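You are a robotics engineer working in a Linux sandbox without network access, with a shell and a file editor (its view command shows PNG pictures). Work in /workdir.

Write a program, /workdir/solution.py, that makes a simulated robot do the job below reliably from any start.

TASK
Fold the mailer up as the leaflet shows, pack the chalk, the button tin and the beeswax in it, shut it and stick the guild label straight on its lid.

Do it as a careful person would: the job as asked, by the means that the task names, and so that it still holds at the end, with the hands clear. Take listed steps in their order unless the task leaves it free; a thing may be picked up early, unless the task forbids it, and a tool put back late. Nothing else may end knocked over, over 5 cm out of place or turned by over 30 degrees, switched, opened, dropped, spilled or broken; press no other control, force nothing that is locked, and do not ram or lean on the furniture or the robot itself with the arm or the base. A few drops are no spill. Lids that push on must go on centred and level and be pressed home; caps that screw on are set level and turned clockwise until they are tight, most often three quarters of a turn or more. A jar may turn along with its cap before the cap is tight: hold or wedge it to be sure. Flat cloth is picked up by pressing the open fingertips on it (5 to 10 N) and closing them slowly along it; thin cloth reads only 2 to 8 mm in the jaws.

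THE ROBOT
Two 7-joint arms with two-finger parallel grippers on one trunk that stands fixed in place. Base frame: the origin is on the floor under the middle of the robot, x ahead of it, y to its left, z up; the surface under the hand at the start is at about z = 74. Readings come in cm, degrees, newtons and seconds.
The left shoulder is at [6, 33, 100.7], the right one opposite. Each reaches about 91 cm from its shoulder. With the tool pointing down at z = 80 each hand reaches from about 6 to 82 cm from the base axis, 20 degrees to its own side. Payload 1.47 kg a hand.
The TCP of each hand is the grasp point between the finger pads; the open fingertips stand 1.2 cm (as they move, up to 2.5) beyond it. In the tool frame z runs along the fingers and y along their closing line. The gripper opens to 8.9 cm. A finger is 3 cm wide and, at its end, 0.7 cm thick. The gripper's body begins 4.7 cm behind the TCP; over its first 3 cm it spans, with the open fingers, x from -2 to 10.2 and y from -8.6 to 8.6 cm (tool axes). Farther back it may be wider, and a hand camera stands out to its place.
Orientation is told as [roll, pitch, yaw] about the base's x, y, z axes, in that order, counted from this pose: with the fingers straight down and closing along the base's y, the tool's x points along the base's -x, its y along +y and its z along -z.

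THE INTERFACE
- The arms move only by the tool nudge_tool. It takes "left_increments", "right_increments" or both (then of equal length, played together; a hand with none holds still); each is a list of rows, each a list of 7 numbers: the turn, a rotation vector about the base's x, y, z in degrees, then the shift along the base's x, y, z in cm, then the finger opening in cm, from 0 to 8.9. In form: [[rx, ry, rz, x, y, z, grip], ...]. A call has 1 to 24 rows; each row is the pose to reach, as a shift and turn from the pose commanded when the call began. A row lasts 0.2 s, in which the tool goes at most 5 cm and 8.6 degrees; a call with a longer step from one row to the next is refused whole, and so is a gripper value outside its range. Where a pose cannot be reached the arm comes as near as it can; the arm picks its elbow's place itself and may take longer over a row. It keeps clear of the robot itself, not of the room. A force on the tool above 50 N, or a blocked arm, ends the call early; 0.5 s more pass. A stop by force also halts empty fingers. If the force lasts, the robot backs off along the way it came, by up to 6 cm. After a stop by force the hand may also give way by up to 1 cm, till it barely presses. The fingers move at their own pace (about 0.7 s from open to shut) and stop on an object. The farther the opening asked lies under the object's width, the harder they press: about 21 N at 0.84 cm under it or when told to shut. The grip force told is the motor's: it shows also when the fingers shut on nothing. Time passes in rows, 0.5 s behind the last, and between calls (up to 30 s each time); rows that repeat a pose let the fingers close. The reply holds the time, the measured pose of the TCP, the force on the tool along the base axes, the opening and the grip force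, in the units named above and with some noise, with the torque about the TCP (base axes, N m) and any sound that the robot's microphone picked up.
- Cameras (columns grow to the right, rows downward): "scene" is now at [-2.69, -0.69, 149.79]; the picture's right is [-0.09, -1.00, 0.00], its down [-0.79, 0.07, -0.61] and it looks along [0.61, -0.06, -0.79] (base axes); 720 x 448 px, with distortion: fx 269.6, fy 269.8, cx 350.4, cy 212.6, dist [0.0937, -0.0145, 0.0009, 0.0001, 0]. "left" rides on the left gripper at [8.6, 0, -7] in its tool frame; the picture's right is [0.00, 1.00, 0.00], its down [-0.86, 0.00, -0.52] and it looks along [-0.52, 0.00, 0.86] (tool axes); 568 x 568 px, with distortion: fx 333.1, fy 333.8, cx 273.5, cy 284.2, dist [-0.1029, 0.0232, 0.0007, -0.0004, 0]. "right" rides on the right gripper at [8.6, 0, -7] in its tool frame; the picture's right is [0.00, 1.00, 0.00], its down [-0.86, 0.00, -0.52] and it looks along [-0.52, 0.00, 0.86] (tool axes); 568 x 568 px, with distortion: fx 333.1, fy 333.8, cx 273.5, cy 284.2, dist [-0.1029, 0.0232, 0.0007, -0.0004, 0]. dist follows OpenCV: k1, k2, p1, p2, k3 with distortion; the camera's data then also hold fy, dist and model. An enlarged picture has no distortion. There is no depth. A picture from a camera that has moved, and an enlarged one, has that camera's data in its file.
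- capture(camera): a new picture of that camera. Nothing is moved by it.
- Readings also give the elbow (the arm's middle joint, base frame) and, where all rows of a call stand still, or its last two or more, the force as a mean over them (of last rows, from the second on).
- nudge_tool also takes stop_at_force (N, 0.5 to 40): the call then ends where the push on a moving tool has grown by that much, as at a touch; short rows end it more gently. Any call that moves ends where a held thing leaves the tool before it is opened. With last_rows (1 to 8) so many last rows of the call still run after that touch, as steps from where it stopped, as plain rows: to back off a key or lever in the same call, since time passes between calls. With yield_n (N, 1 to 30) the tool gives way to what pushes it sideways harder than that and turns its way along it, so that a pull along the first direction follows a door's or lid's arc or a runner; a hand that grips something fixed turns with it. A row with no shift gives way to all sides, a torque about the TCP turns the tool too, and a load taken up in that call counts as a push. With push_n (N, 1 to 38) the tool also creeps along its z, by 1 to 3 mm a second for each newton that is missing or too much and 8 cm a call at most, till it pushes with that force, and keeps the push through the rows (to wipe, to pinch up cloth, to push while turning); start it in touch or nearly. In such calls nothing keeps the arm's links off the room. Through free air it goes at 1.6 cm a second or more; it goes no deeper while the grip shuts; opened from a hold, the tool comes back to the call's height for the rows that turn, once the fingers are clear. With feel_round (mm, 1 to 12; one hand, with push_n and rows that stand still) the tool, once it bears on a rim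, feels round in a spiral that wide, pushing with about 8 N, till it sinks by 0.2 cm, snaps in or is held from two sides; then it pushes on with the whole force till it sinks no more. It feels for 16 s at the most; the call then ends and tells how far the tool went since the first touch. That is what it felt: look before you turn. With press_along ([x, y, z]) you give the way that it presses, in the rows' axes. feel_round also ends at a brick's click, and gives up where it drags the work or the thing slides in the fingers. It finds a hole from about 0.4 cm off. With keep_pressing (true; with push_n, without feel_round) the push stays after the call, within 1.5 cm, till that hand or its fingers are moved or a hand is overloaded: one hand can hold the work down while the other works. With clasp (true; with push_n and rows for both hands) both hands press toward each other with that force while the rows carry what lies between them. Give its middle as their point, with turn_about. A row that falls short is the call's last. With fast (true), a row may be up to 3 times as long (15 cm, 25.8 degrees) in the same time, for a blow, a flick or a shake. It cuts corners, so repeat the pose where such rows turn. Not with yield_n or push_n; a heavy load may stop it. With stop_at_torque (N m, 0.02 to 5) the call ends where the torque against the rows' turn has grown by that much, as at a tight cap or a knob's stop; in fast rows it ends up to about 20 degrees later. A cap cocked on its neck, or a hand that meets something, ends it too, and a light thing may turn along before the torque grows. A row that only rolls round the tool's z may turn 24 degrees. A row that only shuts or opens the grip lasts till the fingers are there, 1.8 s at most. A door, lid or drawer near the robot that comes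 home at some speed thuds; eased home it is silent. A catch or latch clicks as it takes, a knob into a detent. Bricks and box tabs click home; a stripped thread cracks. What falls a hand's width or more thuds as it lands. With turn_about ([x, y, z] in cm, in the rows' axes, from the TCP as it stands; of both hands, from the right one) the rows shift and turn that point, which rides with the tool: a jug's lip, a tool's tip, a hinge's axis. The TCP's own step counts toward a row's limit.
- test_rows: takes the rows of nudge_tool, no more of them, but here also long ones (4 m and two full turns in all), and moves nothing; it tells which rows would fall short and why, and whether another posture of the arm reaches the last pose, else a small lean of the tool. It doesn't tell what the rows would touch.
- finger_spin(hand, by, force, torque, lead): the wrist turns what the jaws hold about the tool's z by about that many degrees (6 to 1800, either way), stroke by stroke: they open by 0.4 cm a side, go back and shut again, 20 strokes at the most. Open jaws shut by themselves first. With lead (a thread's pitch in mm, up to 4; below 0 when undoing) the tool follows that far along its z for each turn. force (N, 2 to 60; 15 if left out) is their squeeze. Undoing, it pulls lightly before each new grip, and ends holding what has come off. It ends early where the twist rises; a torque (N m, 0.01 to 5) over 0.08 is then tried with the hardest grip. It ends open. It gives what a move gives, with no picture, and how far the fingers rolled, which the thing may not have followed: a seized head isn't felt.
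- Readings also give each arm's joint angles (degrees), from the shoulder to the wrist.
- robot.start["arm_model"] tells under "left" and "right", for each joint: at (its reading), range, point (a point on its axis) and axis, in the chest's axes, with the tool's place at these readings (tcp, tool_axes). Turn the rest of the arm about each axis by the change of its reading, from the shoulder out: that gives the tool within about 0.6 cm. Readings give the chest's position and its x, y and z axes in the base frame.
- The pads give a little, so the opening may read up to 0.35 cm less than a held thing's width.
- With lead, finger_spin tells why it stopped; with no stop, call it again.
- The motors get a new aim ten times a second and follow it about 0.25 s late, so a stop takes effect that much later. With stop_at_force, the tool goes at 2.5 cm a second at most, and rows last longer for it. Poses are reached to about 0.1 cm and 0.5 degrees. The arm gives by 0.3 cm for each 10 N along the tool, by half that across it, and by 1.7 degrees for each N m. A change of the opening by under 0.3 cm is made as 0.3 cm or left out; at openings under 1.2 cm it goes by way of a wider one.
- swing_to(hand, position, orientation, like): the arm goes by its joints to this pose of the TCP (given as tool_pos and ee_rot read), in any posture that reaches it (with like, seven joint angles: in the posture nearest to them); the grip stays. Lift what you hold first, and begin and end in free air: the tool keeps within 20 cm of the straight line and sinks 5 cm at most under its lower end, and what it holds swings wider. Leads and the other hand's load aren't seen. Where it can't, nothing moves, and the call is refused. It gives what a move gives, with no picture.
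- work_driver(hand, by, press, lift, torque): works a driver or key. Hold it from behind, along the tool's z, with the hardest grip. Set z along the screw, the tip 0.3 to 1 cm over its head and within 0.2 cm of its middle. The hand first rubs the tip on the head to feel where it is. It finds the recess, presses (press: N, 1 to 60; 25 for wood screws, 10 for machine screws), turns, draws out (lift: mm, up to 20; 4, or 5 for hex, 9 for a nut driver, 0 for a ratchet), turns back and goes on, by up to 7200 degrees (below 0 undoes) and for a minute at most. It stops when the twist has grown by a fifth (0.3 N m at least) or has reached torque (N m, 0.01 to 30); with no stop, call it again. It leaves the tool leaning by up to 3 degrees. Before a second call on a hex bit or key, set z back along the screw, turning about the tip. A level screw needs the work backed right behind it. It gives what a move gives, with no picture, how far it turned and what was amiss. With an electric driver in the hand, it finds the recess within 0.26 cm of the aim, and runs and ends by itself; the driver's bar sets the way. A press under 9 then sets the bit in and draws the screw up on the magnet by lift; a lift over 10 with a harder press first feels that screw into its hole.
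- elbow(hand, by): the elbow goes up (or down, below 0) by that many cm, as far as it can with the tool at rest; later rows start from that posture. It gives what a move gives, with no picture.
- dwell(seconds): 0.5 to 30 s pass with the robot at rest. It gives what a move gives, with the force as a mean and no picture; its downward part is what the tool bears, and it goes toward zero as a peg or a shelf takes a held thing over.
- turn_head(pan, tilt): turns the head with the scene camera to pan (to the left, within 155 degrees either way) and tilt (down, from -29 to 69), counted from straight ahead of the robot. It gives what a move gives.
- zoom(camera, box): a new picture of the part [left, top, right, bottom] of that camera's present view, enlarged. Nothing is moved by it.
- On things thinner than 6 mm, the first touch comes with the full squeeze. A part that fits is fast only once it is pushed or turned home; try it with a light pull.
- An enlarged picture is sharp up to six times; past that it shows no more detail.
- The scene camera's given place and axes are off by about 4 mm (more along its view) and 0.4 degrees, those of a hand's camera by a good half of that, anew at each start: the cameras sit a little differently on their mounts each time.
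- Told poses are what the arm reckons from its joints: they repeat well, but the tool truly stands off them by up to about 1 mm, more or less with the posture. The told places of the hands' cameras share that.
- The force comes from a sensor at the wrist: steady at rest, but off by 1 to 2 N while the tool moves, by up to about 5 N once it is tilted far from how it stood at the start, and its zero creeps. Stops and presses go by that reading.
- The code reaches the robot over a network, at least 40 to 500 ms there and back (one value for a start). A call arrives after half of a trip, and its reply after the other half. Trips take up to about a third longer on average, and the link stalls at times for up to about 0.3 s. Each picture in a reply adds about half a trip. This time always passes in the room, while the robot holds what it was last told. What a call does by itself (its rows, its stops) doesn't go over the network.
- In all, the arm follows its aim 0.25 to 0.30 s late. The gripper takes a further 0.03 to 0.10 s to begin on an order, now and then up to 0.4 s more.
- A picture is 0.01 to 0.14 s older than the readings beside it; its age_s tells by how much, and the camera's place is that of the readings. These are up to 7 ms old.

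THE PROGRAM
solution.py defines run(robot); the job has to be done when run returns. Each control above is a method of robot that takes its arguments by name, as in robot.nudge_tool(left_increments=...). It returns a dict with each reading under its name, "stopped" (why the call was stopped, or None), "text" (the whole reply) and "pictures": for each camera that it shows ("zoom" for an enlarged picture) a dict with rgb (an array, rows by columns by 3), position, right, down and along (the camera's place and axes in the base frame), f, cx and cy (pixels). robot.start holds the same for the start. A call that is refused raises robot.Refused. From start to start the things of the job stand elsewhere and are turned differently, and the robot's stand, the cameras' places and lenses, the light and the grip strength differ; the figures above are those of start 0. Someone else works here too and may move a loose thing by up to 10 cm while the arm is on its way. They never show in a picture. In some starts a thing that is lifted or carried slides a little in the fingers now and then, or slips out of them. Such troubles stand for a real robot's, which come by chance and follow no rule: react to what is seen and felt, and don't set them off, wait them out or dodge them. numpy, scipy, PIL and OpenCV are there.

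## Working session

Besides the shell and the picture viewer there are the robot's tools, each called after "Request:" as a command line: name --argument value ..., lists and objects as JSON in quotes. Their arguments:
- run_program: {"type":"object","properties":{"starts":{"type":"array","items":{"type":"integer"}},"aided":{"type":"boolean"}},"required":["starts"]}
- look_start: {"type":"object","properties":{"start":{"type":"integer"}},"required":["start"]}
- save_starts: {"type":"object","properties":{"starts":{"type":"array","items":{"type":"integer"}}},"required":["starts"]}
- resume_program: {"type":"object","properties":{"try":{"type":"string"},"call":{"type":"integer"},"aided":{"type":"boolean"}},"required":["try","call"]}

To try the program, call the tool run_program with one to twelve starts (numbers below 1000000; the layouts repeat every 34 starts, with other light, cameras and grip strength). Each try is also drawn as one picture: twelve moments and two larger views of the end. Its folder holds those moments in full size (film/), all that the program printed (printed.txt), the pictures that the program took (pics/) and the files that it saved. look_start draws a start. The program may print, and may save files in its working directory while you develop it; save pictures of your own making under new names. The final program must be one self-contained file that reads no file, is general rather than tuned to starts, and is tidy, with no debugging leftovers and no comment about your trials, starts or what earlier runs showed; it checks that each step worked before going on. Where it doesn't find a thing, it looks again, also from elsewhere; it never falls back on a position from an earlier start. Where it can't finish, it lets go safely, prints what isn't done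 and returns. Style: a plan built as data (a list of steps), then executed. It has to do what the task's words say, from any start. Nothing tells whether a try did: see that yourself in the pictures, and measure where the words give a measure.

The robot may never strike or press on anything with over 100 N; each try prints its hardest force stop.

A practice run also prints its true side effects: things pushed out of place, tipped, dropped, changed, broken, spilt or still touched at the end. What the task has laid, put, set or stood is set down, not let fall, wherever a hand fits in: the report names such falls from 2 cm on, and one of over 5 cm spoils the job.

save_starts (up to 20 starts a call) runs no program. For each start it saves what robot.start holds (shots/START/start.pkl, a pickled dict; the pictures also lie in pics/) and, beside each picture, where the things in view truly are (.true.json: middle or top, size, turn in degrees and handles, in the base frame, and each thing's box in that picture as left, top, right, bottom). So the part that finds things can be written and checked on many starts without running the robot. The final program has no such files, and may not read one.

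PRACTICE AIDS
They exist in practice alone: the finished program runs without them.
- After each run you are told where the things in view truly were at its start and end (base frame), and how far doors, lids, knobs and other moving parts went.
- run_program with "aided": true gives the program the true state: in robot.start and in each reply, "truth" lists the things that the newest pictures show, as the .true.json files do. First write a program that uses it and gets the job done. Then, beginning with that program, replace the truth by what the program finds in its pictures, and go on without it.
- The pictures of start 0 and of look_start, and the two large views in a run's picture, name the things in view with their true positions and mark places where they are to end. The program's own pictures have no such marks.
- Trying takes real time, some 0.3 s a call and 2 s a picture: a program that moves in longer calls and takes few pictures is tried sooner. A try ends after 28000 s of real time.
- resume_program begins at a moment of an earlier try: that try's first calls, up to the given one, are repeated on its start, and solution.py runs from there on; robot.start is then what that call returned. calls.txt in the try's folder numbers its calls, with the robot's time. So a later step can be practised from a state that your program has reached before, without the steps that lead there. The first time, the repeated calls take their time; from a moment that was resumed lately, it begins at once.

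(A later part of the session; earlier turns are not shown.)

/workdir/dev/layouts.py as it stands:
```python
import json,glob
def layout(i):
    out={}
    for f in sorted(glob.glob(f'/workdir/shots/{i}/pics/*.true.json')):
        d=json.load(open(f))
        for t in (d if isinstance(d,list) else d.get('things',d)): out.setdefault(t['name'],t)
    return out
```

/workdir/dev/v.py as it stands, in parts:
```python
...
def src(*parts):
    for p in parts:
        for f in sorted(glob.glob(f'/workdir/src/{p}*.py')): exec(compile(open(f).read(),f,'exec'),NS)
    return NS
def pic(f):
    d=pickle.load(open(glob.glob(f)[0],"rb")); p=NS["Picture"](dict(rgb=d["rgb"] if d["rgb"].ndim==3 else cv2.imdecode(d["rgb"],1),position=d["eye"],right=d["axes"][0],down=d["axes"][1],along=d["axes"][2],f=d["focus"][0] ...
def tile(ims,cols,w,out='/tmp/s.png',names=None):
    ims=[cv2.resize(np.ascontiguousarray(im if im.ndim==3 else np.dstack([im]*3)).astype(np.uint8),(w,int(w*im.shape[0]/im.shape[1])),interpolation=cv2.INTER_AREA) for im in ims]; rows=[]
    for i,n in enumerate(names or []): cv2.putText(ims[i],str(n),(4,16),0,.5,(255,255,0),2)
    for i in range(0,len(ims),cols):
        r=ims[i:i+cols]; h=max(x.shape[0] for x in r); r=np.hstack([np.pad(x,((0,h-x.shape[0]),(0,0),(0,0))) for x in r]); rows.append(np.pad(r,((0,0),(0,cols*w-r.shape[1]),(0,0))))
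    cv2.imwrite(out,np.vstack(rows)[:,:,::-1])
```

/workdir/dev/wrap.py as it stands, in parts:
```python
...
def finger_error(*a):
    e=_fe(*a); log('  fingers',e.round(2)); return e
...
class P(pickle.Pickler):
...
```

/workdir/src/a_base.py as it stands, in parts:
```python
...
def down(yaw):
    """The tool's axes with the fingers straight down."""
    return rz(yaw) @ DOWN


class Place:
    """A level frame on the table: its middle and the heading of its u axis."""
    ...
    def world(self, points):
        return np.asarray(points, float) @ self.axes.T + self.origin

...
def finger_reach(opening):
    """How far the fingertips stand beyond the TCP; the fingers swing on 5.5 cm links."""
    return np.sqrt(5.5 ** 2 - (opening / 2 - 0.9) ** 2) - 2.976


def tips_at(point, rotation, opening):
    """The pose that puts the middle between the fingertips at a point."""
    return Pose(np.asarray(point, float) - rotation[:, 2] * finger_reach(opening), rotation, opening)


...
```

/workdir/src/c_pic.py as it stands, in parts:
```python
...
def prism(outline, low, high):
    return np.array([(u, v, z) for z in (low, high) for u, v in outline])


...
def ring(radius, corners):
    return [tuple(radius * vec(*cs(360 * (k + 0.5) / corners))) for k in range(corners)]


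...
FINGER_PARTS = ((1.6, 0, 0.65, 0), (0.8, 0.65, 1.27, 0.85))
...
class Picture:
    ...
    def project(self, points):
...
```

Request:
run_program --starts '[2,4,18,33]' --aided true

```text
start 2: the program ran to its end; ended at 167 s after 81 calls; force stops 0; side effects: none; picture: runs/065_start2/film.png
truly, at the start (base frame, cm): mailer middle [52.9, 1.6, 74.1], turned -90.0 degrees; chalk middle [74.9, 25.7, 74.8], turned -118.0 degrees; mailer inside top [53.3, 1.6, 74.3], turned -90.0 degrees; button tin middle [59.6, 41.2, 74.8], turned 105.0 degrees; beeswax middle [65.1, 22.5, 74.8], turned -157.0 degrees; guild label middle [55.4, -39.6, 81.6], turned -74.0 degrees; mailer right inner wall middle [52.7, -17.5, 74.1], turned to -0.0 degrees (shut 90.0, open 0.0); mailer right wall top middle [52.7, -14.2, 74.1], turned to -0.0 degrees (shut 90.0, open 0.0); mailer right outer wall middle [52.8, -10.8, 74.1], turned to -0.0 degrees (shut 90.0, open 0.0); mailer right back ear middle [60.8, -9.7, 74.1], turned to 0.0 degrees (shut 90.0, open 0.0); label feeder middle [60.5, -38.1, 77.7], turned -74.0 degrees; mailer right front ear middle [44.7, -9.6, 74.1], turned to -0.0 degrees (shut 90.0, open 0.0); mailer left inner wall middle [53.0, 20.7, 74.1], turned to -0.0 degrees (shut 90.0, open 0.0); mailer right lid wing middle [69.0, -9.0, 74.1], turned to 0.0 degrees (shut 90.0, open 0.0); mailer left wall top middle [53.0, 17.4, 74.1], turned to -0.0 degrees (shut 90.0, open 0.0); mailer left outer wall middle [53.0, 14.0, 74.1], turned to -0.0 degrees (shut 90.0, open 0.0)
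truly, at the end (base frame, cm): mailer middle [46.8, 3.9, 74.2], turned -94.0 degrees; chalk middle [74.9, 25.7, 74.8], turned -118.0 degrees; mailer inside top [47.2, 3.9, 74.3], turned -94.0 degrees; button tin middle [59.6, 41.2, 74.8], turned 105.0 degrees; beeswax middle [66.9, 30.6, 74.8], turned -170.0 degrees; guild label middle [55.4, -39.6, 81.6], turned -74.0 degrees; label feeder middle [60.5, -38.1, 77.7], turned -74.0 degrees; mailer left inner wall middle [48.0, 23.0, 74.2], turned to 0.0 degrees (shut 90.0, open 0.0); mailer left wall top middle [47.8, 19.7, 74.2], turned to 0.0 degrees (shut 90.0, open 0.0); mailer left front ear middle [39.5, 15.7, 74.2], turned to 0.2 degrees (shut 90.0, open 0.0); mailer left outer wall middle [47.6, 16.3, 74.2], turned to 0.0 degrees (shut 90.0, open 0.0); mailer right inner wall middle [45.6, -15.1, 74.2], turned to 0.0 degrees (shut 90.0, open 0.0)
truly, parts that move: mailer right inner wall turns from 90 (shut) to 0 (open) degrees: -0 at the start, -0 to -0 on the way, 0 at the end; mailer right wall top turns from 90 (shut) to 0 (open) degrees: -0 at the start, -0 to -0 on the way, 0 at the end; mailer right outer wall turns from 90 (shut) to 0 (open) degrees: -0 at the start, -0 to -0 on the way, 0 at the end; mailer right back ear turns from 90 (shut) to 0 (open) degrees: 0 at the start, 0 to 0.2 on the way, 0 at the end; mailer right front ear turns from 90 (shut) to 0 (open) degrees: -0 at the start, -0 to -0 on the way, 0 at the end; mailer left inner wall turns from 90 (shut) to 0 (open) degrees: -0 at the start, -0 to -0 on the way, 0 at the end; mailer right lid wing turns from 90 (shut) to 0 (open) degrees: 0 at the start, 0 to 0.1 on the way, 0.1 at the end; mailer left wall top turns from 90 (shut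) to 0 (open) degrees: -0 at the start, -0 to -0 on the way, 0 at the end
done; call 81

start 4: the program ran to its end; ended at 161 s after 94 calls; force stops 0; side effects: none; picture: runs/065_start4/film.png
truly, at the start (base frame, cm): mailer middle [56.6, 5.3, 74.1], turned -171.0 degrees; chalk middle [48.9, 28.9, 74.8], turned 46.0 degrees; mailer inside top [56.7, 4.9, 74.3], turned -171.0 degrees; button tin middle [53.9, 44.4, 74.8], turned -42.0 degrees; beeswax middle [58.8, 33.4, 74.8], turned -21.0 degrees; guild label middle [53.0, -34.1, 81.6], turned -89.0 degrees; mailer right lid wing middle [49.0, -12.4, 74.1], turned to 0.0 degrees (shut 90.0, open 0.0); mailer right back ear middle [46.8, -4.4, 74.1], turned to 0.0 degrees (shut 90.0, open 0.0); mailer lid middle [59.3, -10.7, 74.1], turned to -0.0 degrees (shut 90.0, open 0.0); mailer right wall top middle [41.1, 2.8, 74.1], turned to -0.0 degrees (shut 90.0, open 0.0); mailer right outer wall middle [44.4, 3.3, 74.1], turned to -0.0 degrees (shut 90.0, open 0.0); mailer right inner wall middle [37.8, 2.2, 74.1], turned to -0.0 degrees (shut 90.0, open 0.0); mailer back wall middle [58.0, -2.8, 74.1], turned to -0.0 degrees (shut 90.0, open 0.0); mailer tuck flap middle [60.5, -18.3, 74.1], turned to -0.0 degrees (shut 90.0, open 0.0); label feeder middle [58.3, -34.0, 77.7], turned -89.0 degrees; mailer right front ear middle [44.2, 11.5, 74.1], turned to -0.0 degrees (shut 90.0, open 0.0)
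truly, at the end (base frame, cm): mailer middle [46.7, 9.9, 74.2], turned -94.0 degrees; chalk middle [44.6, 44.5, 74.8], turned 47.0 degrees; mailer inside top [47.1, 9.9, 74.3], turned -94.0 degrees; button tin middle [53.9, 44.4, 74.8], turned -42.0 degrees; beeswax middle [61.6, 39.5, 74.8], turned 1.0 degrees; guild label middle [53.0, -34.1, 81.6], turned -89.0 degrees; mailer left inner wall middle [47.9, 29.0, 74.2], turned to 0.0 degrees (shut 90.0, open 0.0); label feeder middle [58.3, -34.0, 77.7], turned -89.0 degrees; mailer left wall top middle [47.7, 25.7, 74.2], turned to 0.0 degrees (shut 90.0, open 0.0); mailer left front ear middle [39.4, 21.7, 74.1], turned to 0.0 degrees (shut 90.0, open 0.0); mailer left outer wall middle [47.5, 22.3, 74.2], turned to 0.0 degrees (shut 90.0, open 0.0); mailer left back ear middle [55.4, 20.7, 74.2], turned to 0.0 degrees (shut 90.0, open 0.0)
truly, parts that move: mailer right lid wing turns from 90 (shut) to 0 (open) degrees: 0 at the start, 0 to 0 on the way, 0 at the end; mailer right back ear turns from 90 (shut) to 0 (open) degrees: 0 at the start, 0 to 0 on the way, 0 at the end; mailer lid turns from 90 (shut) to 0 (open) degrees: -0 at the start, -0 to -0 on the way, 0 at the end; mailer right wall top turns from 90 (shut) to 0 (open) degrees: -0 at the start, -0 to -0 on the way, 0 at the end; mailer right outer wall turns from 90 (shut) to 0 (open) degrees: -0 at the start, -0 to -0 on the way, 0 at the end; mailer right inner wall turns from 90 (shut) to 0 (open) degrees: -0 at the start, -0 to -0 on the way, 0 at the end; mailer back wall turns from 90 (shut) to 0 (open) degrees: -0 at the start, -0 to -0 on the way, -0 at the end; mailer tuck flap turns from 90 (shut) to 0 (open) degrees: -0 at the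 start, -0 to -0 on the way, 0 at the end
done; call 94

start 18: the program ran to its end; ended at 335 s after 141 calls; force stops 0; side effects: none; picture: runs/065_start18/film.png
truly, at the start (base frame, cm): mailer middle [70.6, -10.2, 74.1], turned 99.0 degrees; chalk middle [58.7, 31.0, 74.8], turned 11.0 degrees; mailer inside top [70.2, -10.3, 74.3], turned 99.0 degrees; button tin middle [77.4, 23.6, 74.8], turned -171.0 degrees; beeswax middle [65.9, 22.3, 74.8], turned 141.0 degrees; guild label middle [58.2, -39.4, 81.6], turned -98.0 degrees; mailer tuck flap middle [47.0, -14.1, 74.1], turned to -0.0 degrees (shut 90.0, open 0.0); mailer lid middle [54.5, -12.9, 74.1], turned to -0.0 degrees (shut 90.0, open 0.0); mailer left lid wing middle [56.2, -23.2, 74.1], turned to 0.0 degrees (shut 90.0, open 0.0); mailer right lid wing middle [52.8, -2.6, 74.1], turned to 0.0 degrees (shut 90.0, open 0.0); mailer back wall middle [62.5, -11.6, 74.1], turned to -0.0 degrees (shut 90.0, open 0.0); mailer left back ear middle [64.4, -22.6, 74.1], turned to 0.0 degrees (shut 90.0, open 0.0); mailer right back ear middle [60.8, -0.4, 74.1], turned to 0.0 degrees (shut 90.0, open 0.0); mailer right inner wall middle [67.5, 8.6, 74.1], turned to -0.0 degrees (shut 90.0, open 0.0); label feeder middle [63.5, -40.1, 77.7], turned -98.0 degrees; mailer left outer wall middle [72.6, -22.5, 74.1], turned to -0.0 degrees (shut 90.0, open 0.0)
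truly, at the end (base frame, cm): mailer middle [49.8, 2.1, 74.2], turned -86.0 degrees; chalk middle [58.5, 37.0, 74.8], turned 35.0 degrees; mailer inside top [50.2, 2.2, 74.3], turned -86.0 degrees; button tin middle [69.9, 31.8, 74.8], turned -159.0 degrees; beeswax middle [67.0, 40.4, 74.8], turned 114.0 degrees; guild label middle [58.2, -39.4, 81.6], turned -98.0 degrees; label feeder middle [63.5, -40.1, 77.7], turned -98.0 degrees; mailer left inner wall middle [48.4, 21.2, 74.2], turned to 0.0 degrees (shut 90.0, open 0.0); mailer left wall top middle [48.7, 17.9, 74.2], turned to 0.1 degrees (shut 90.0, open 0.0); mailer right inner wall middle [51.1, -16.9, 74.2], turned to 0.5 degrees (shut 90.0, open 0.0); mailer left front ear middle [40.9, 12.8, 74.2], turned to 0.0 degrees (shut 90.0, open 0.0)
truly, parts that move: mailer tuck flap turns from 90 (shut) to 0 (open) degrees: -0 at the start, -0 to -0 on the way, 0 at the end; mailer lid turns from 90 (shut) to 0 (open) degrees: -0 at the start, -0 to -0 on the way, -0 at the end; mailer left lid wing turns from 90 (shut) to 0 (open) degrees: 0 at the start, 0 to 0 on the way, 0 at the end; mailer right lid wing turns from 90 (shut) to 0 (open) degrees: 0 at the start, 0 to 0 on the way, 0 at the end; mailer back wall turns from 90 (shut) to 0 (open) degrees: -0 at the start, -0 to -0 on the way, 0 at the end; mailer left back ear turns from 90 (shut) to 0 (open) degrees: 0 at the start, 0 to 0.1 on the way, 0 at the end; mailer right back ear turns from 90 (shut) to 0 (open) degrees: 0 at the start, 0 to 0.1 on the way, 0.1 at the end; mailer right inner wall turns from 90 (shut) to 0 (open) degrees: -0 at the start, -0 to 0.5 on the way, 0.5 at the end
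done; call 141

start 33: the program ran to its end; ended at 311 s after 167 calls; force stops 0; side effects: none; picture: runs/065_start33/film.png
truly, at the start (base frame, cm): mailer middle [64.7, -16.5, 74.1], turned 57.0 degrees; chalk middle [58.3, 12.8, 74.8], turned 86.0 degrees; mailer inside top [64.4, -16.3, 74.3], turned 57.0 degrees; button tin middle [48.6, 29.1, 74.8], turned -52.0 degrees; beeswax middle [69.6, 13.0, 74.8], turned 34.0 degrees; guild label middle [47.6, -47.0, 81.6], turned -112.0 degrees; mailer left inner wall middle [54.3, -32.5, 74.1], turned to -0.0 degrees (shut 90.0, open 0.0); mailer left wall top middle [56.1, -29.7, 74.1], turned to -0.0 degrees (shut 90.0, open 0.0); mailer left outer wall middle [57.9, -26.9, 74.1], turned to -0.0 degrees (shut 90.0, open 0.0); mailer left back ear middle [51.8, -21.5, 74.1], turned to 0.0 degrees (shut 90.0, open 0.0); label feeder middle [52.5, -48.9, 77.7], turned -112.0 degrees; mailer left front ear middle [65.3, -30.4, 74.1], turned to -0.0 degrees (shut 90.0, open 0.0); mailer left lid wing middle [45.4, -16.4, 74.1], turned to 0.0 degrees (shut 90.0, open 0.0); mailer tuck flap middle [44.7, -3.4, 74.1], turned to -0.0 degrees (shut 90.0, open 0.0); mailer back wall middle [57.9, -12.0, 74.1], turned to -0.0 degrees (shut 90.0, open 0.0); mailer right lid wing middle [56.9, 1.1, 74.1], turned to 0.0 degrees (shut 90.0, open 0.0)
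truly, at the end (base frame, cm): mailer middle [45.4, 2.2, 74.2], turned -92.0 degrees; chalk middle [61.1, 34.1, 74.8], turned 31.0 degrees; mailer inside top [45.8, 2.2, 74.3], turned -92.0 degrees; button tin middle [50.7, 35.5, 74.8], turned -46.0 degrees; beeswax middle [69.6, 31.1, 74.8], turned 51.0 degrees; guild label middle [47.6, -47.0, 81.6], turned -112.0 degrees; label feeder middle [52.5, -48.9, 77.7], turned -112.0 degrees; mailer left inner wall middle [46.2, 21.2, 74.2], turned to 0.0 degrees (shut 90.0, open 0.0); mailer left wall top middle [46.1, 18.0, 74.2], turned to 0.1 degrees (shut 90.0, open 0.0); mailer right inner wall middle [44.7, -16.9, 74.2], turned to 0.0 degrees (shut 90.0, open 0.0); mailer left front ear middle [37.8, 13.7, 74.2], turned to 0.0 degrees (shut 90.0, open 0.0); mailer left outer wall middle [45.9, 14.6, 74.2], turned to 0.0 degrees (shut 90.0, open 0.0); mailer right wall top middle [44.8, -13.6, 74.2], turned to 0.5 degrees (shut 90.0, open 0.0)
truly, parts that move: mailer left inner wall turns from 90 (shut) to 0 (open) degrees: -0 at the start, -0 to -0 on the way, 0 at the end; mailer left wall top turns from 90 (shut) to 0 (open) degrees: -0 at the start, -0 to 0.1 on the way, 0.1 at the end; mailer left outer wall turns from 90 (shut) to 0 (open) degrees: -0 at the start, -0 to -0 on the way, 0 at the end; mailer left back ear turns from 90 (shut) to 0 (open) degrees: 0 at the start, 0 to 0.2 on the way, -0 at the end; mailer left front ear turns from 90 (shut) to 0 (open) degrees: -0 at the start, -0 to -0 on the way, 0 at the end; mailer left lid wing turns from 90 (shut) to 0 (open) degrees: 0 at the start, 0 to 0 on the way, 0 at the end; mailer tuck flap turns from 90 (shut) to 0 (open) degrees: -0 at the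 start, -0 to -0 on the way, 0 at the end; mailer back wall turns from 90 (shut) to 0 (open) degrees: -0 at the start, -0 to -0 on the way, 0 at the end
Trouble on trying to bring the flat mailer to the front of the table: the beeswax could not be taken
done; call 167
```

```bash
cd /workdir; cut -c1-190 runs/065_start2/log.txt
```

```text
== 0 check the cameras call 0
1 t2 nu hands_aside:725  l(-48.10,32.27,25.03) F(-0,0,0) w8.88 
2 t5 sw fly:317  l(-33.95,43.96,29.77) F(-0,-0,0) w8.88 
3 t6 nu hands_aside:725  r(56.17,-20.46,23.01) F(0,-0,0) w8.88 
4 t8 sw fly:317  r(48.09,-36.79,24.69) F(0,-0,-0) w8.88 
5 t10 sw fly:317  r(33.97,-43.98,29.78) F(0,-0,-0) w8.88 
6 t15 sw fly:317  l(-52.02,12.99,14.61) F(-0,0,0) w8.88 
7 t16 nu travel:297  l(-52.00,13.00,13.98) F(-0,0,0) w7.00 
8 t21 sw fly:317  r(52.01,-12.98,14.66) F(0,-0,0) w8.88 
9 t22 nu travel:297  r(52.01,-13.02,14.04) F(0,-0,0) w7.00 
10 t24 nu calibrate:781  l(-51.94,13.08,3.93) F(-0,0,0) w7.00 r(51.96,-12.96,3.95) F(0,0,-0) w7.00 
  fingers [0.58 0.15 0.  ]
  fingers [ 0.5 -0.1  0. ]
  fingers [ 0.04 -0.03  0.41]
  fingers [0.22 0.2  0.8 ]
== 1 bring the flat mailer to the front of the table call 15
16 t35 nu hands_aside:725  l(-51.96,13.04,14.01) F(-0,0,-0) w7.00 
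17 t40 sw fly:317  l(-33.99,44.02,29.09) F(-0,0,-0) w7.00 
18 t42 nu hands_aside:725  r(51.98,-13.00,14.09) F(0,0,0) w7.00 
19 t46 sw fly:317  r(33.98,-44.01,29.14) F(0,0,-0) w7.00 
  see mailer: err [-0.2   0.05] -0.5 [52.7   1.65] -90.5 {} misfit 0.5 | 
  see button tin: err [-0.25  0.4 ] -0.0
  see beeswax: err [-0.17  0.38] -8.0
  see chalk: err [-0.2   0.12] 7.8
21 t53 sw fly:317  l(21.25,12.01,12.88) F(-0,-0,0) w7.00 
22 t55 nu travel:297  l(21.31,12.02,12.88) F(-0,0,0) w6.61 
23 t56 nu pick_up:841  l(21.27,12.09,6.97) F(-0,0,1) w6.61 
  see beeswax: err [-0.2 -0.2] 2.5
25 t59 nu pick_up:851  l(20.76,11.98,3.47) F(0,-0,-0) w6.61 
26 t61 nu pick_up:852  l(20.76,11.98,0.82) F(0,-0,0) w6.61 
27 t63 nu pick_up:853  l(20.73,11.99,1.34) F(0,-0,-0) w4.79 
28 t64 nu pick_up:857  l(20.74,11.98,1.34) F(0,-0,0) w6.55 
29 t66 nu pick_up:858  l(20.76,11.94,12.86) F(-0,0,-0) w6.55 
30 t68 sw fly:317  l(20.74,11.99,12.85) F(0,0,-0) w6.55 
31 t69 nu pick_up:841  l(20.78,12.02,6.82) F(0,-0,-0) w6.55 
  see beeswax: err [-0.15 -0.2 ] -1.6
33 t72 nu pick_up:851  l(20.75,12.09,3.54) F(0,0,0) w6.55 
34 t76 nu pick_up:852  l(20.75,12.03,0.91) F(0,-0,0) w6.55 
35 t78 nu pick_up:853  l(20.77,12.05,1.30) F(-0,0,-0) w4.79 
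36 t79 nu pick_up:857  l(20.65,12.03,1.32) F(0,-0,-0) w6.55 
37 t81 nu pick_up:858  l(20.79,12.06,12.89) F(-0,-0,0) w6.55 
38 t82 sw fly:317  l(20.76,12.05,12.85) F(-0,-0,-0) w6.55 
39 t84 nu pick_up:841  l(20.76,12.04,6.82) F(0,-0,-0) w6.55 
  see beeswax: err [-0.2  -0.38] -9.9
41 t86 nu pick_up:851  l(20.57,12.09,3.51) F(-0,0,0) w6.55 
42 t88 nu pick_up:852  l(20.57,12.08,0.86) F(-0,0,0) w6.55 
43 t90 nu pick_up:853  l(20.51,12.07,1.34) F(0,-0,-0) w4.73 
44 t92 nu carry:872  l(29.02,13.54,3.43) F(0,0,-0) w4.73 
45 t94 nu set_down:877  l(28.94,13.56,1.46) F(-0,-0,-0) w4.73 
46 t95 nu set_down:881  l(28.96,13.55,0.89) F(-0,0,-0) w4.73 
47 t97 nu set_down:882  l(28.97,13.59,0.46) F(-0,-0,0) w6.16 
48 t98 nu set_down:883  l(28.96,13.55,3.40) F(0,-0,-0) w6.16 
49 t100 nu put_aside:903  l(29.01,13.45,12.84) F(0,0,-0) w6.16 
50 t101 nu hands_aside:725  l(29.00,13.56,13.97) F(0,-0,-0) w6.16 
51 t104 sw fly:317  l(42.20,-19.15,28.94) F(-0,0,0) w6.16 
  see mailer: err [-0.2   0.05] -0.5 [52.7   1.65] -90.5 {} misfit 0.5 | 
  see button tin: err [-0.25  0.4 ] -0.0
  see beeswax: err [-0.05  0.35] -3.2
  see chalk: err [-0.3  0.3] -0.5
53 t111 sw fly:317  l(17.17,-7.55,13.36) F(0,0,0) w6.16 
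54 t113 nu travel:297  l(17.22,-7.56,12.98) F(0,0,-0) w0.00 
55 t115 sw fly:317  r(17.12,7.50,13.49) F(0,0,-0) w7.00 
56 t117 nu travel:297  r(17.22,7.53,12.91) F(-0,0,0) w0.00 
57 t119 nu slide_mailer:1008  l(17.16,-7.55,2.98) F(-0,0,0) w0.00 r(17.16,7.56,2.97) F(-0,0,0) w0.00 
  see mailer: err [-0.4   0.07] -0.5 [52.5   1.68] -90.5 {} misfit 1.9 | 
59 t121 nu slide_mailer:1012  l(17.21,-7.57,0.49) F(0,0,-0) w0.00 r(17.18,7.66,0.49) F(0,0,0) w0.00 
60 t123 nu slide_mailer:1013  l(15.72,-6.10,-0.06) F(0,-0,1) w0.00 r(15.66,6.06,-0.03) F(0,1,0) w0.00 
61 t125 nu slide_mailer:1014  l(17.97,-12.94,-0.04) F(1,-0,0) w0.00 r(13.43,-0.49,-0.03) F(1,1,0) w0.00 
62 t127 nu slide_mailer:1015  l(18.72,-13.69,12.93) F(0,0,0) w0.00 r(14.20,0.31,13.03) F(-0,0,-0) w0.00 
63 t128 nu hands_aside:725  l(16.53,-6.86,14.05) F(0,0,0) w0.00 
64 t131 sw fly:317  l(39.98,-11.91,28.53) F(0,0,-0) w0.00 
65 t132 nu hands_aside:725  r(16.45,6.78,14.00) F(0,0,0) w0.00 
66 t135 sw fly:317  r(48.01,-11.88,28.56) F(0,1,-0) w0.00 
  see mailer: err [-0.27  0.08] 0.3 [46.72  3.98] -93.7 {} misfit 0.7 | 
  see button tin: err [-0.3  0.5] -0.0
  see beeswax: err [-0.05  0.35] -3.2
  see chalk: err [-0.05  0.2 ] 1.0
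68 t143 sw fly:317  l(17.13,-7.55,12.94) F(-0,0,0) w0.00 
69 t146 sw fly:317  r(17.14,7.49,12.90) F(-0,0,0) w0.00 
70 t147 nu slide_mailer:1008  l(17.18,-7.58,2.94) F(0,-0,0) w0.00 r(17.24,7.47,2.97) F(0,0,0) w0.00 
  see mailer: err [-0.35  0.05] 0.1 [46.65  3.95] -93.9 {} misfit 2.0 | 
72 t150 nu slide_mailer:1012  l(17.21,-7.59,0.44) F(0,-0,0) w0.00 r(17.22,7.52,0.38) F(0,-0,-0) w0.00 
73 t152 nu slide_mailer:1013  l(15.64,-6.08,-0.05) F(0,0,0) w0.00 r(15.65,6.01,-0.02) F(-0,0,-0) w0.00 
74 t153 nu slide_mailer:1014  l(15.22,-7.93,-0.05) F(0,0,0) w0.00 r(15.29,6.25,-0.02) F(1,0,1) w0.00 
75 t155 nu slide_mailer:1015  l(16.08,-8.86,12.95) F(-0,0,-0) w0.00 r(16.04,7.07,12.93) F(0,0,-0) w0.00 
76 t156 nu hands_aside:725  l(16.50,-6.90,14.02) F(-0,0,0) w0.00 
77 t159 sw fly:317  l(40.03,-11.88,28.52) F(-0,0,0) w0.00 
78 t160 nu hands_aside:725  r(16.51,6.86,14.02) F(0,0,-0) w0.00 
79 t163 sw fly:317  r(48.01,-11.89,28.52) F(0,0,-0) w0.00 
  see mailer: err [-0.3  0.1] 0.4 [46.5  4. ] -93.6 {} misfit 0.9 | 
  see button tin: err [-0.3  0.5] -0.0
  see beeswax: err [-0.05  0.4 ] -3.2
  see chalk: err [-0.25  0.3 ] 4.0
  see mailer: err [-0.33  0.07] 0.4 [46.47  3.97] -93.6 {} misfit 1.0 | 
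```

View /workdir/runs/065_start18/film.png

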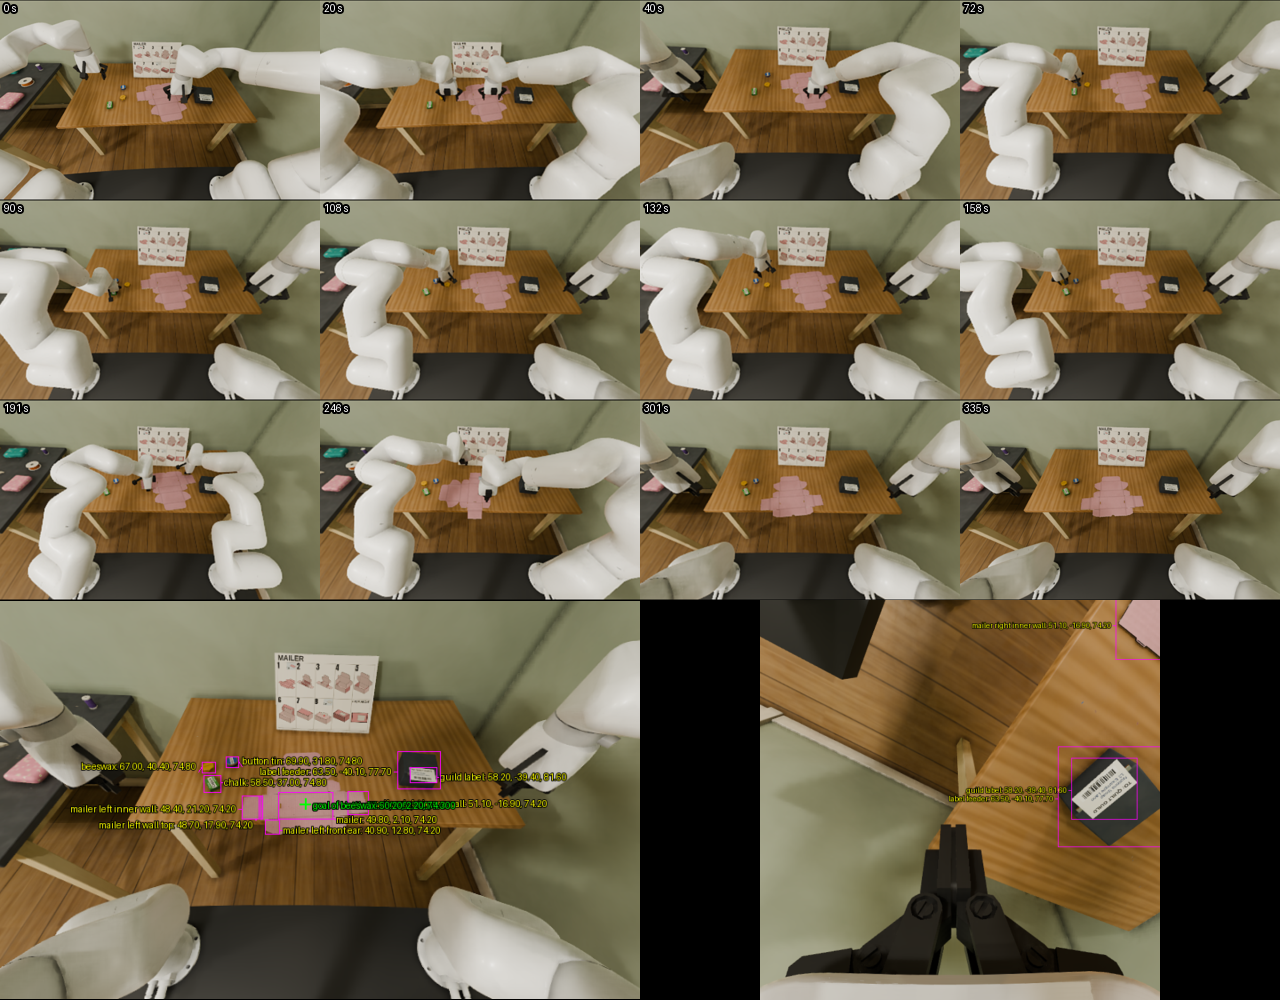

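```bash
cd /workdir; ls runs | tail -8; grep -n -i -E "wax|w4|w3" runs/063_start*/printed.txt | cut -c1-170 | head -20; grep -n -i wax dev/e23.py | cut -c1-220; for s in 4 18 33; do echo "--- $s"; grep -E "see (bee|chalk|button|mailer)|pick_up:853|fingers|>>|REFUSED|!" runs/065_start$s/log.txt | cut -c1-150 | awk '!/see (bee|chalk|button)/ || prev !~ /see/ {print} {prev=$0}'; done
```

```text
064_start10
064_start13
064_start20
064_start22
065_start18
065_start2
065_start33
065_start4
21:beeswax [ 0.3 -0.2 -0.1] 4.48 [4.8 1.6 1.1] -179.0 0 [46.0, 1.7, 74.1]
9:    for n,c,yaw,w,lv,dv,u,v,tilt in (('button tin',(59.6,41.2),-45,4.6,20,0,-4.7,1.6,15),('beeswax',(65.1,22.5),-67,4.2,20,0,4.9,1.6,15),('chalk',(74.9,25.7),-28,3.8,8,-1.4,0,-.4,0)):
18:    for n in ('button tin','beeswax','chalk'): say(n,n)
--- 4
  fingers [0.35 0.   0.  ]
  fingers [ 0.32 -0.25  0.  ]
  fingers [-0.19 -0.05  0.55]
  fingers [-0.07  0.05  0.27]
  see mailer: err [-0.15  0.17] 0.5 [56.45  5.48] -170.5 {} misfit 0.3 | 
26 t52 nu pick_up:853  l(6.72,-27.39,1.27) F(-0,0,-0) w4.80 
28 t54 nu pick_up:858  l(6.83,-27.39,12.85) F(-0,0,1) w6.56 J7!7 
  see beeswax: err [-0.1 -0.1] 2.0
34 t64 nu pick_up:853  l(6.66,-27.25,1.36) F(1,0,-0) w4.80 
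  see beeswax: err [-0.2  0.2] 4.9
42 t74 nu pick_up:853  l(6.47,-27.73,1.29) F(0,0,0) w4.75 
  see chalk: err [-0.25  0.  ] -0.2
55 t89 nu pick_up:853  l(-3.89,-24.34,1.20) F(1,0,0) w3.81 
  see mailer: err [-0.12  0.15] 0.2 [56.48  5.45] -170.8 {} misfit 0.3 | 
  see mailer: err [-0.2   0.15] 0.5 [56.4   5.45] -170.5 {} misfit 0.3 | 
  see mailer: err [-0.2   0.15] 0.4 [46.6  10.05] -93.6 {} misfit 0.5 | 
  see mailer: err [-0.27  0.08] 0.6 [46.52  9.98] -93.4 {} misfit 3.5 | 
  see mailer: err [-0.27  0.17] 0.5 [46.42 10.07] -93.5 {} misfit 0.7 | 
  see mailer: err [-0.27  0.15] 0.4 [46.42 10.05] -93.6 {} misfit 0.7 | 
--- 18
  fingers [0.58 0.32 0.  ]
  fingers [0.12 0.3  0.  ]
  fingers [-0.3  -0.03 -0.02]
  fingers [ 0.81 -0.11  3.68]
  see mailer: err [-0.07 -0.03] -0.2 [ 70.53 -10.23] 98.8 {} misfit 0.2 | 
25 t68 nu pick_up:853  l(-32.66,-11.86,1.41) F(-0,0,-0) w4.56 
  see chalk: err [-0.05  0.2 ] -0.5
38 t90 nu pick_up:853  l(-42.77,5.58,1.27) F(0,0,0) w3.81 
  see beeswax: err [-0.13  0.2 ] -0.8
51 t113 nu pick_up:853  l(-33.04,-0.29,1.30) F(0,0,-0) w4.79 
  see beeswax: err [-0.05  0.25] 1.6
59 t127 nu pick_up:853  l(-33.14,-0.16,1.34) F(-0,0,-1) w4.79 
  see beeswax: err [-0.15  0.25] 0.0
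67 t140 nu pick_up:853  l(-33.32,0.00,1.33) F(0,0,-0) w4.79 
  see beeswax: err [-0.2  0.2] 9.9
75 t154 nu pick_up:853  l(-33.31,0.32,1.40) F(-0,0,-0) w4.73 
  see mailer: err [-0.1  -0.05] -0.4 [ 70.5  -10.25] 98.6 {} misfit 0.2 | 
  see mailer: err [-0.25 -0.15] -0.4 [ 70.35 -10.35] 98.6 {} misfit 3.9 | 
  see mailer: err [0.07 0.1 ] -0.5 [58.18  2.7 ] 9.5 {} misfit 0.4 | 
  see mailer: err [ 0.   -0.05] -0.7 [58.1   2.55] 9.3 {} misfit 0.4 | 
  see mailer: err [0.12 0.07] -0.6 [58.92  0.27] -0.6 {} misfit 0.5 | 
  see mailer: err [-0.    0.02] -0.8 [58.8   0.22] -0.8 {} misfit 0.6 | 
  see mailer: err [0.   0.25] -0.2 [49.9   2.55] -84.2 {} misfit 0.8 | 
  see mailer: err [-0.02  0.1 ] -0.1 [49.88  2.4 ] -84.1 {} misfit 1.1 | 
  see mailer: err [-0.08  0.25] -0.4 [49.72  2.35] -86.4 {} misfit 0.8 | 
  see mailer: err [-0.1  0.1] -0.4 [49.7  2.2] -86.4 {} misfit 1.3 | 
--- 33
  fingers [ 0.3  -0.68  0.  ]
  fingers [ 0.4  -0.78  0.  ]
  fingers [-0.22  0.05  0.22]
  fingers [-6.07  0.1   1.57]
  see mailer: err [ 0.1  -0.05] 0.1 [ 64.8  -16.55] 57.1 {} misfit 0.1 | 
26 t54 nu pick_up:853  l(-29.41,38.55,1.44) F(-0,-0,-0) w4.56 
  see beeswax: err [-0.15  0.05] -1.0
38 t71 nu pick_up:853  l(-27.36,12.21,1.28) F(-0,-0,-0) w4.81 
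  see beeswax: err [-0.2  0.1] -0.5
46 t83 nu pick_up:853  l(-27.48,12.26,1.33) F(-0,-0,-0) w4.81 
  see beeswax: err [-0.2   0.08] 0.2
54 t96 nu pick_up:853  l(-27.50,12.33,1.35) F(-0,0,-0) w4.81 
  see beeswax: err [-0.15  0.1 ] 0.2
62 t109 nu pick_up:853  l(-27.52,12.60,1.13) F(-0,0,-0) w4.81 
  see mailer: err [0.05 0.  ] -0.2 [ 64.75 -16.5 ] 56.8 {} misfit 0.0 | 
77 t135 nu pick_up:853  l(-27.58,12.79,1.33) F(-0,0,-1) w4.81 
  see beeswax: err [-0.25  0.  ] 2.5
85 t147 nu pick_up:853  l(-27.69,12.86,1.38) F(-0,-0,-0) w4.81 
  see beeswax: err [-0.2  0. ] -3.2
93 t159 nu pick_up:853  l(-27.71,12.96,1.36) F(-0,0,-0) w4.81 
  see beeswax: err [-0.25  0.07] 5.5
101 t171 nu pick_up:853  l(-27.73,13.09,1.33) F(-0,-0,-0) w4.75 
  see chalk: err [-0.1  -0.35] 0.2
114 t190 nu pick_up:853  l(-20.61,21.28,1.26) F(-0,0,-0) w3.81 
  see mailer: err [ 0.1  -0.05] 0.1 [ 64.8  -16.55] 57.1 {} misfit 0.2 | 
  see mailer: err [0.05 0.  ] 0.0 [ 64.75 -16.5 ] 57.0 {} misfit 1.4 | 
  see mailer: err [0.07 0.  ] 0.5 [55.97  1.1 ] 2.5 {} misfit 0.4 | 
  see mailer: err [ 0.02 -0.02] 0.4 [55.92  1.08] 2.4 {} misfit 0.4 | 
  see mailer: err [-0.02 -0.1 ] 0.2 [47.08  2.  ] -85.8 {} misfit 0.6 | 
  see mailer: err [-0.1  0. ] 0.4 [47.   2.1] -85.6 {} misfit 1.2 | 
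  see mailer: err [ 0.05 -0.05] 0.0 [45.45  2.15] -92.0 {} misfit 0.6 | 
  see mailer: err [-0.05 -0.1 ] 0.0 [45.35  2.1 ] -92.0 {} misfit 1.3 | 
```

```bash
cd /workdir; ls runs/065_start2/*.pkl | head -30 | xargs -n1 basename | tr '\n' ' '; cat > /tmp/a.py <<'E'
import sys; sys.path.insert(0,'/workdir/dev')
import v,glob,cv2,numpy as np
S=v.src('a','b','c'); globals().update(S)
ims=[];names=[]
for s in (2,18,33):
    for f in sorted(glob.glob(f'/workdir/runs/065_start{s}/p01[345]_*.pkl')):
        p=v.pic(f); ims.append(p.rgb); names.append(f[-28:])
for f in sorted(glob.glob('/workdir/runs/065_start2/p0*_pick_up.pkl'))[:3]:
    p=v.pic(f); t=p.extra['truth']['beeswax']; im=p.rgb.copy(); pl=Place(t['centre'],t['yaw']); P=p.project(pl.world(prism(ring(2.42,6),1.7,1.7)))
    for q in P: cv2.circle(im,tuple(int(x) for x in q),2,(0,0,255),-1)
    c=P.mean(0).astype(int); ims.append(im[max(0,c[1]-90):c[1]+90,max(0,c[0]-90):c[0]+90]); names.append(str(t['size']))
v.tile(ims,3,430,names=names)
E
python3 /tmp/a.py
```

```text
p012_calibrate.pkl p013_calibrate.pkl p014_calibrate.pkl p015_calibrate.pkl p020_overview.pkl p024_pick_up.pkl p032_pick_up.pkl p040_pick_up.pkl p052_overview.pkl p058_look.pkl p067_overview.pkl p071_look.pkl p080_overview.pkl p081_look.pkl state0.pkl state1.pkl state2.pkl 
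```

View /tmp/s.png

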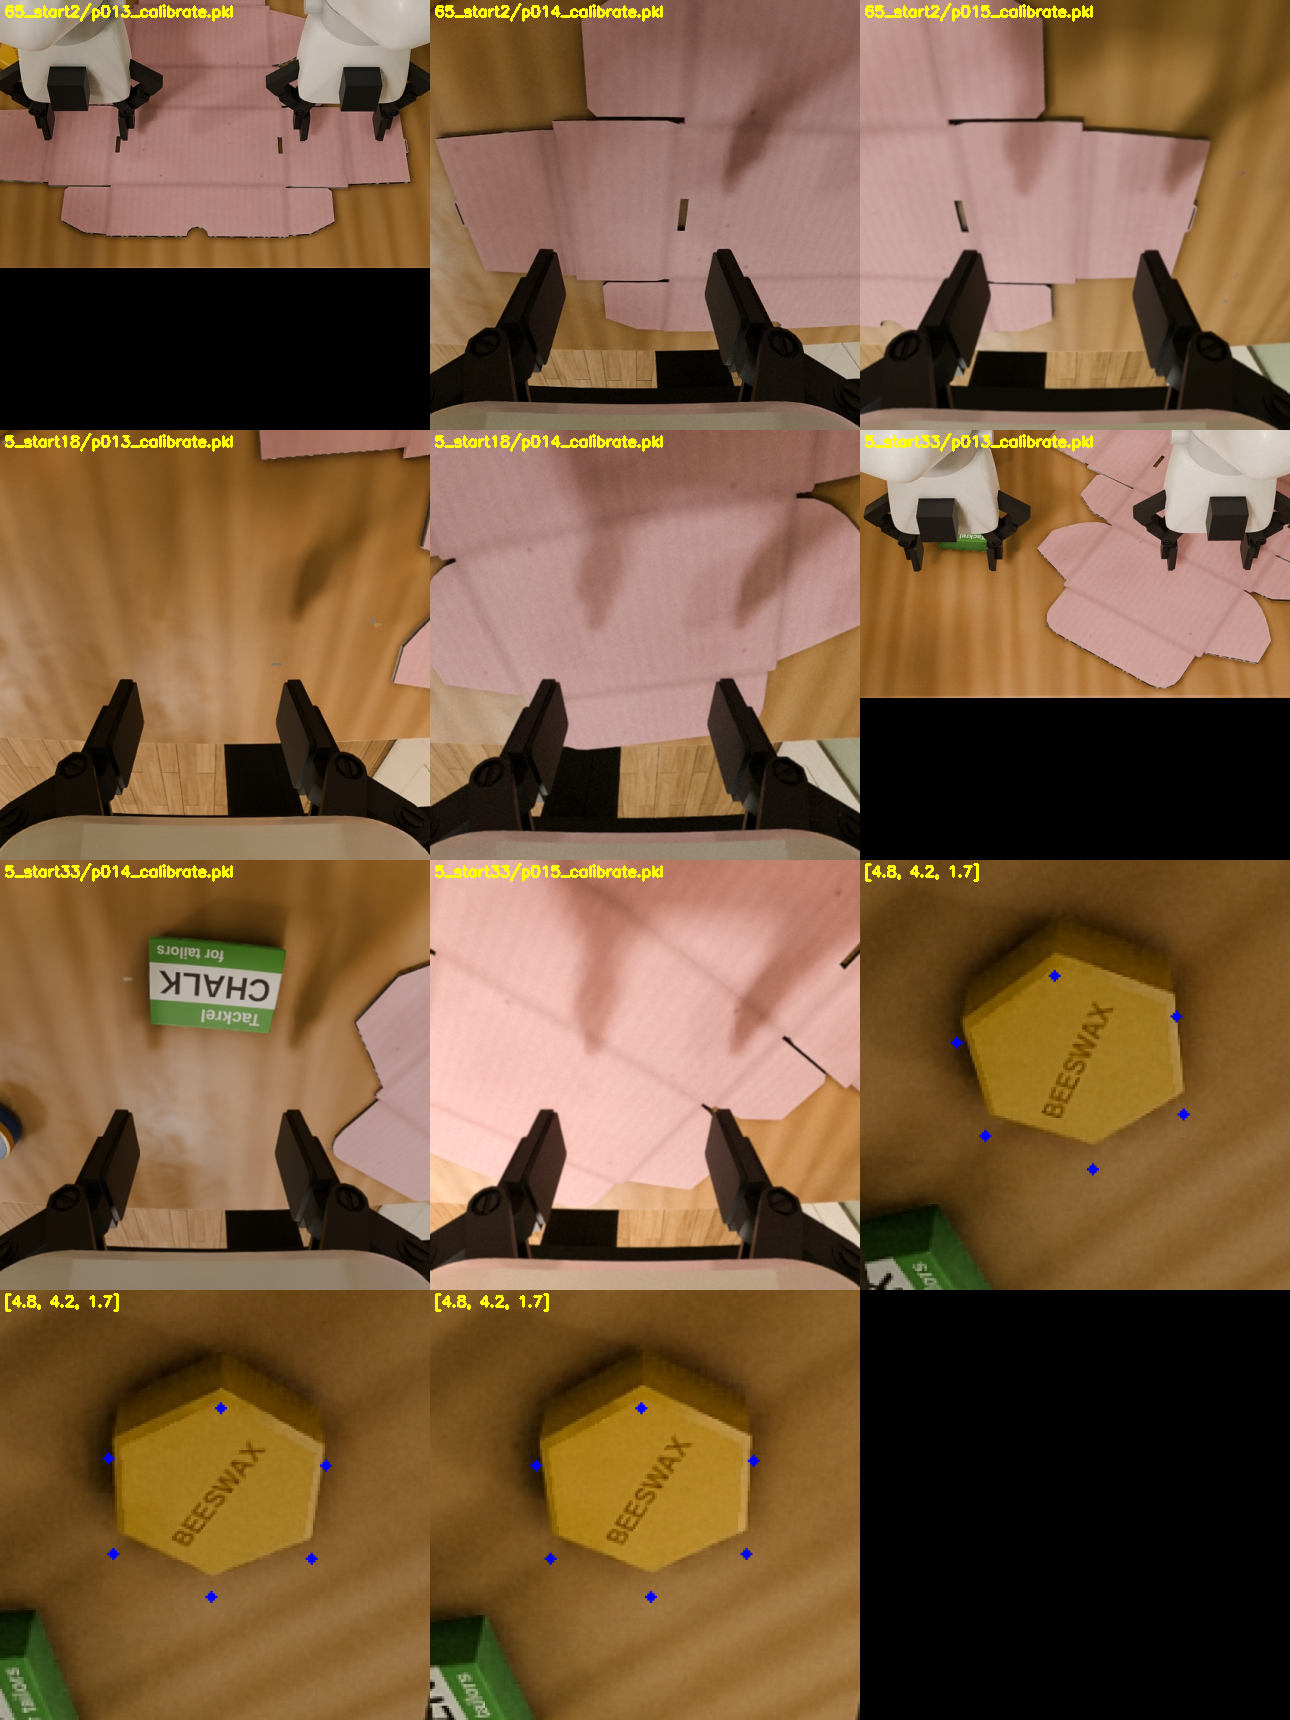

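```bash
cd /workdir; cat > /tmp/a.py <<'E'
import sys; sys.path.insert(0,'/workdir/dev')
import v,glob,cv2,numpy as np
S=v.src('a','b','c'); globals().update(S)
ims=[];names=[]
class H:
    def __init__(s,y): s.p=tips_at((51.95,y,77.94),down(180),7)
    def measured(s): return s.p
for s in (2,4,18,33):
    f=[f for f in sorted(glob.glob(f'/workdir/runs/065_start{s}/p01[1-5]_*.pkl'))][1]
    p=v.pic(f)
    for y in (13.08,-12.96):
        h=H(y); e=finger_error(p,h,np.eye(3)[:2]); position,rotation,opening=h.measured(); tips=position+rotation[:,2]*finger_reach(7)
        parts=[e+tips + prism([(x, side * (opening / 2 + yy)) for x in (-half , half ) for yy in (inner , outer )],  - start, -3.7) @ rotation.T for side in (-1, 1) for half, inner, outer, start in FINGER_PARTS]
        im=(255*(p.rgb/255)**.6).astype(np.uint8); K=4; im=cv2.resize(im,None,fx=K,fy=K,interpolation=cv2.INTER_CUBIC)
        for q in parts: cv2.polylines(im,[cv2.convexHull(((p.project(q)+.5)*K-.5).astype(np.int32))],True,(0,255,0),1)
        c=(p.project(tips)*K).astype(int); ims.append(im[c[1]-200:c[1]+130,max(0,c[0]-380):c[0]+380]); names.append(f'{s} {e.round(2)}')
v.tile(ims,2,700,names=names)
E
python3 /tmp/a.py
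```

```text
(no output)
```

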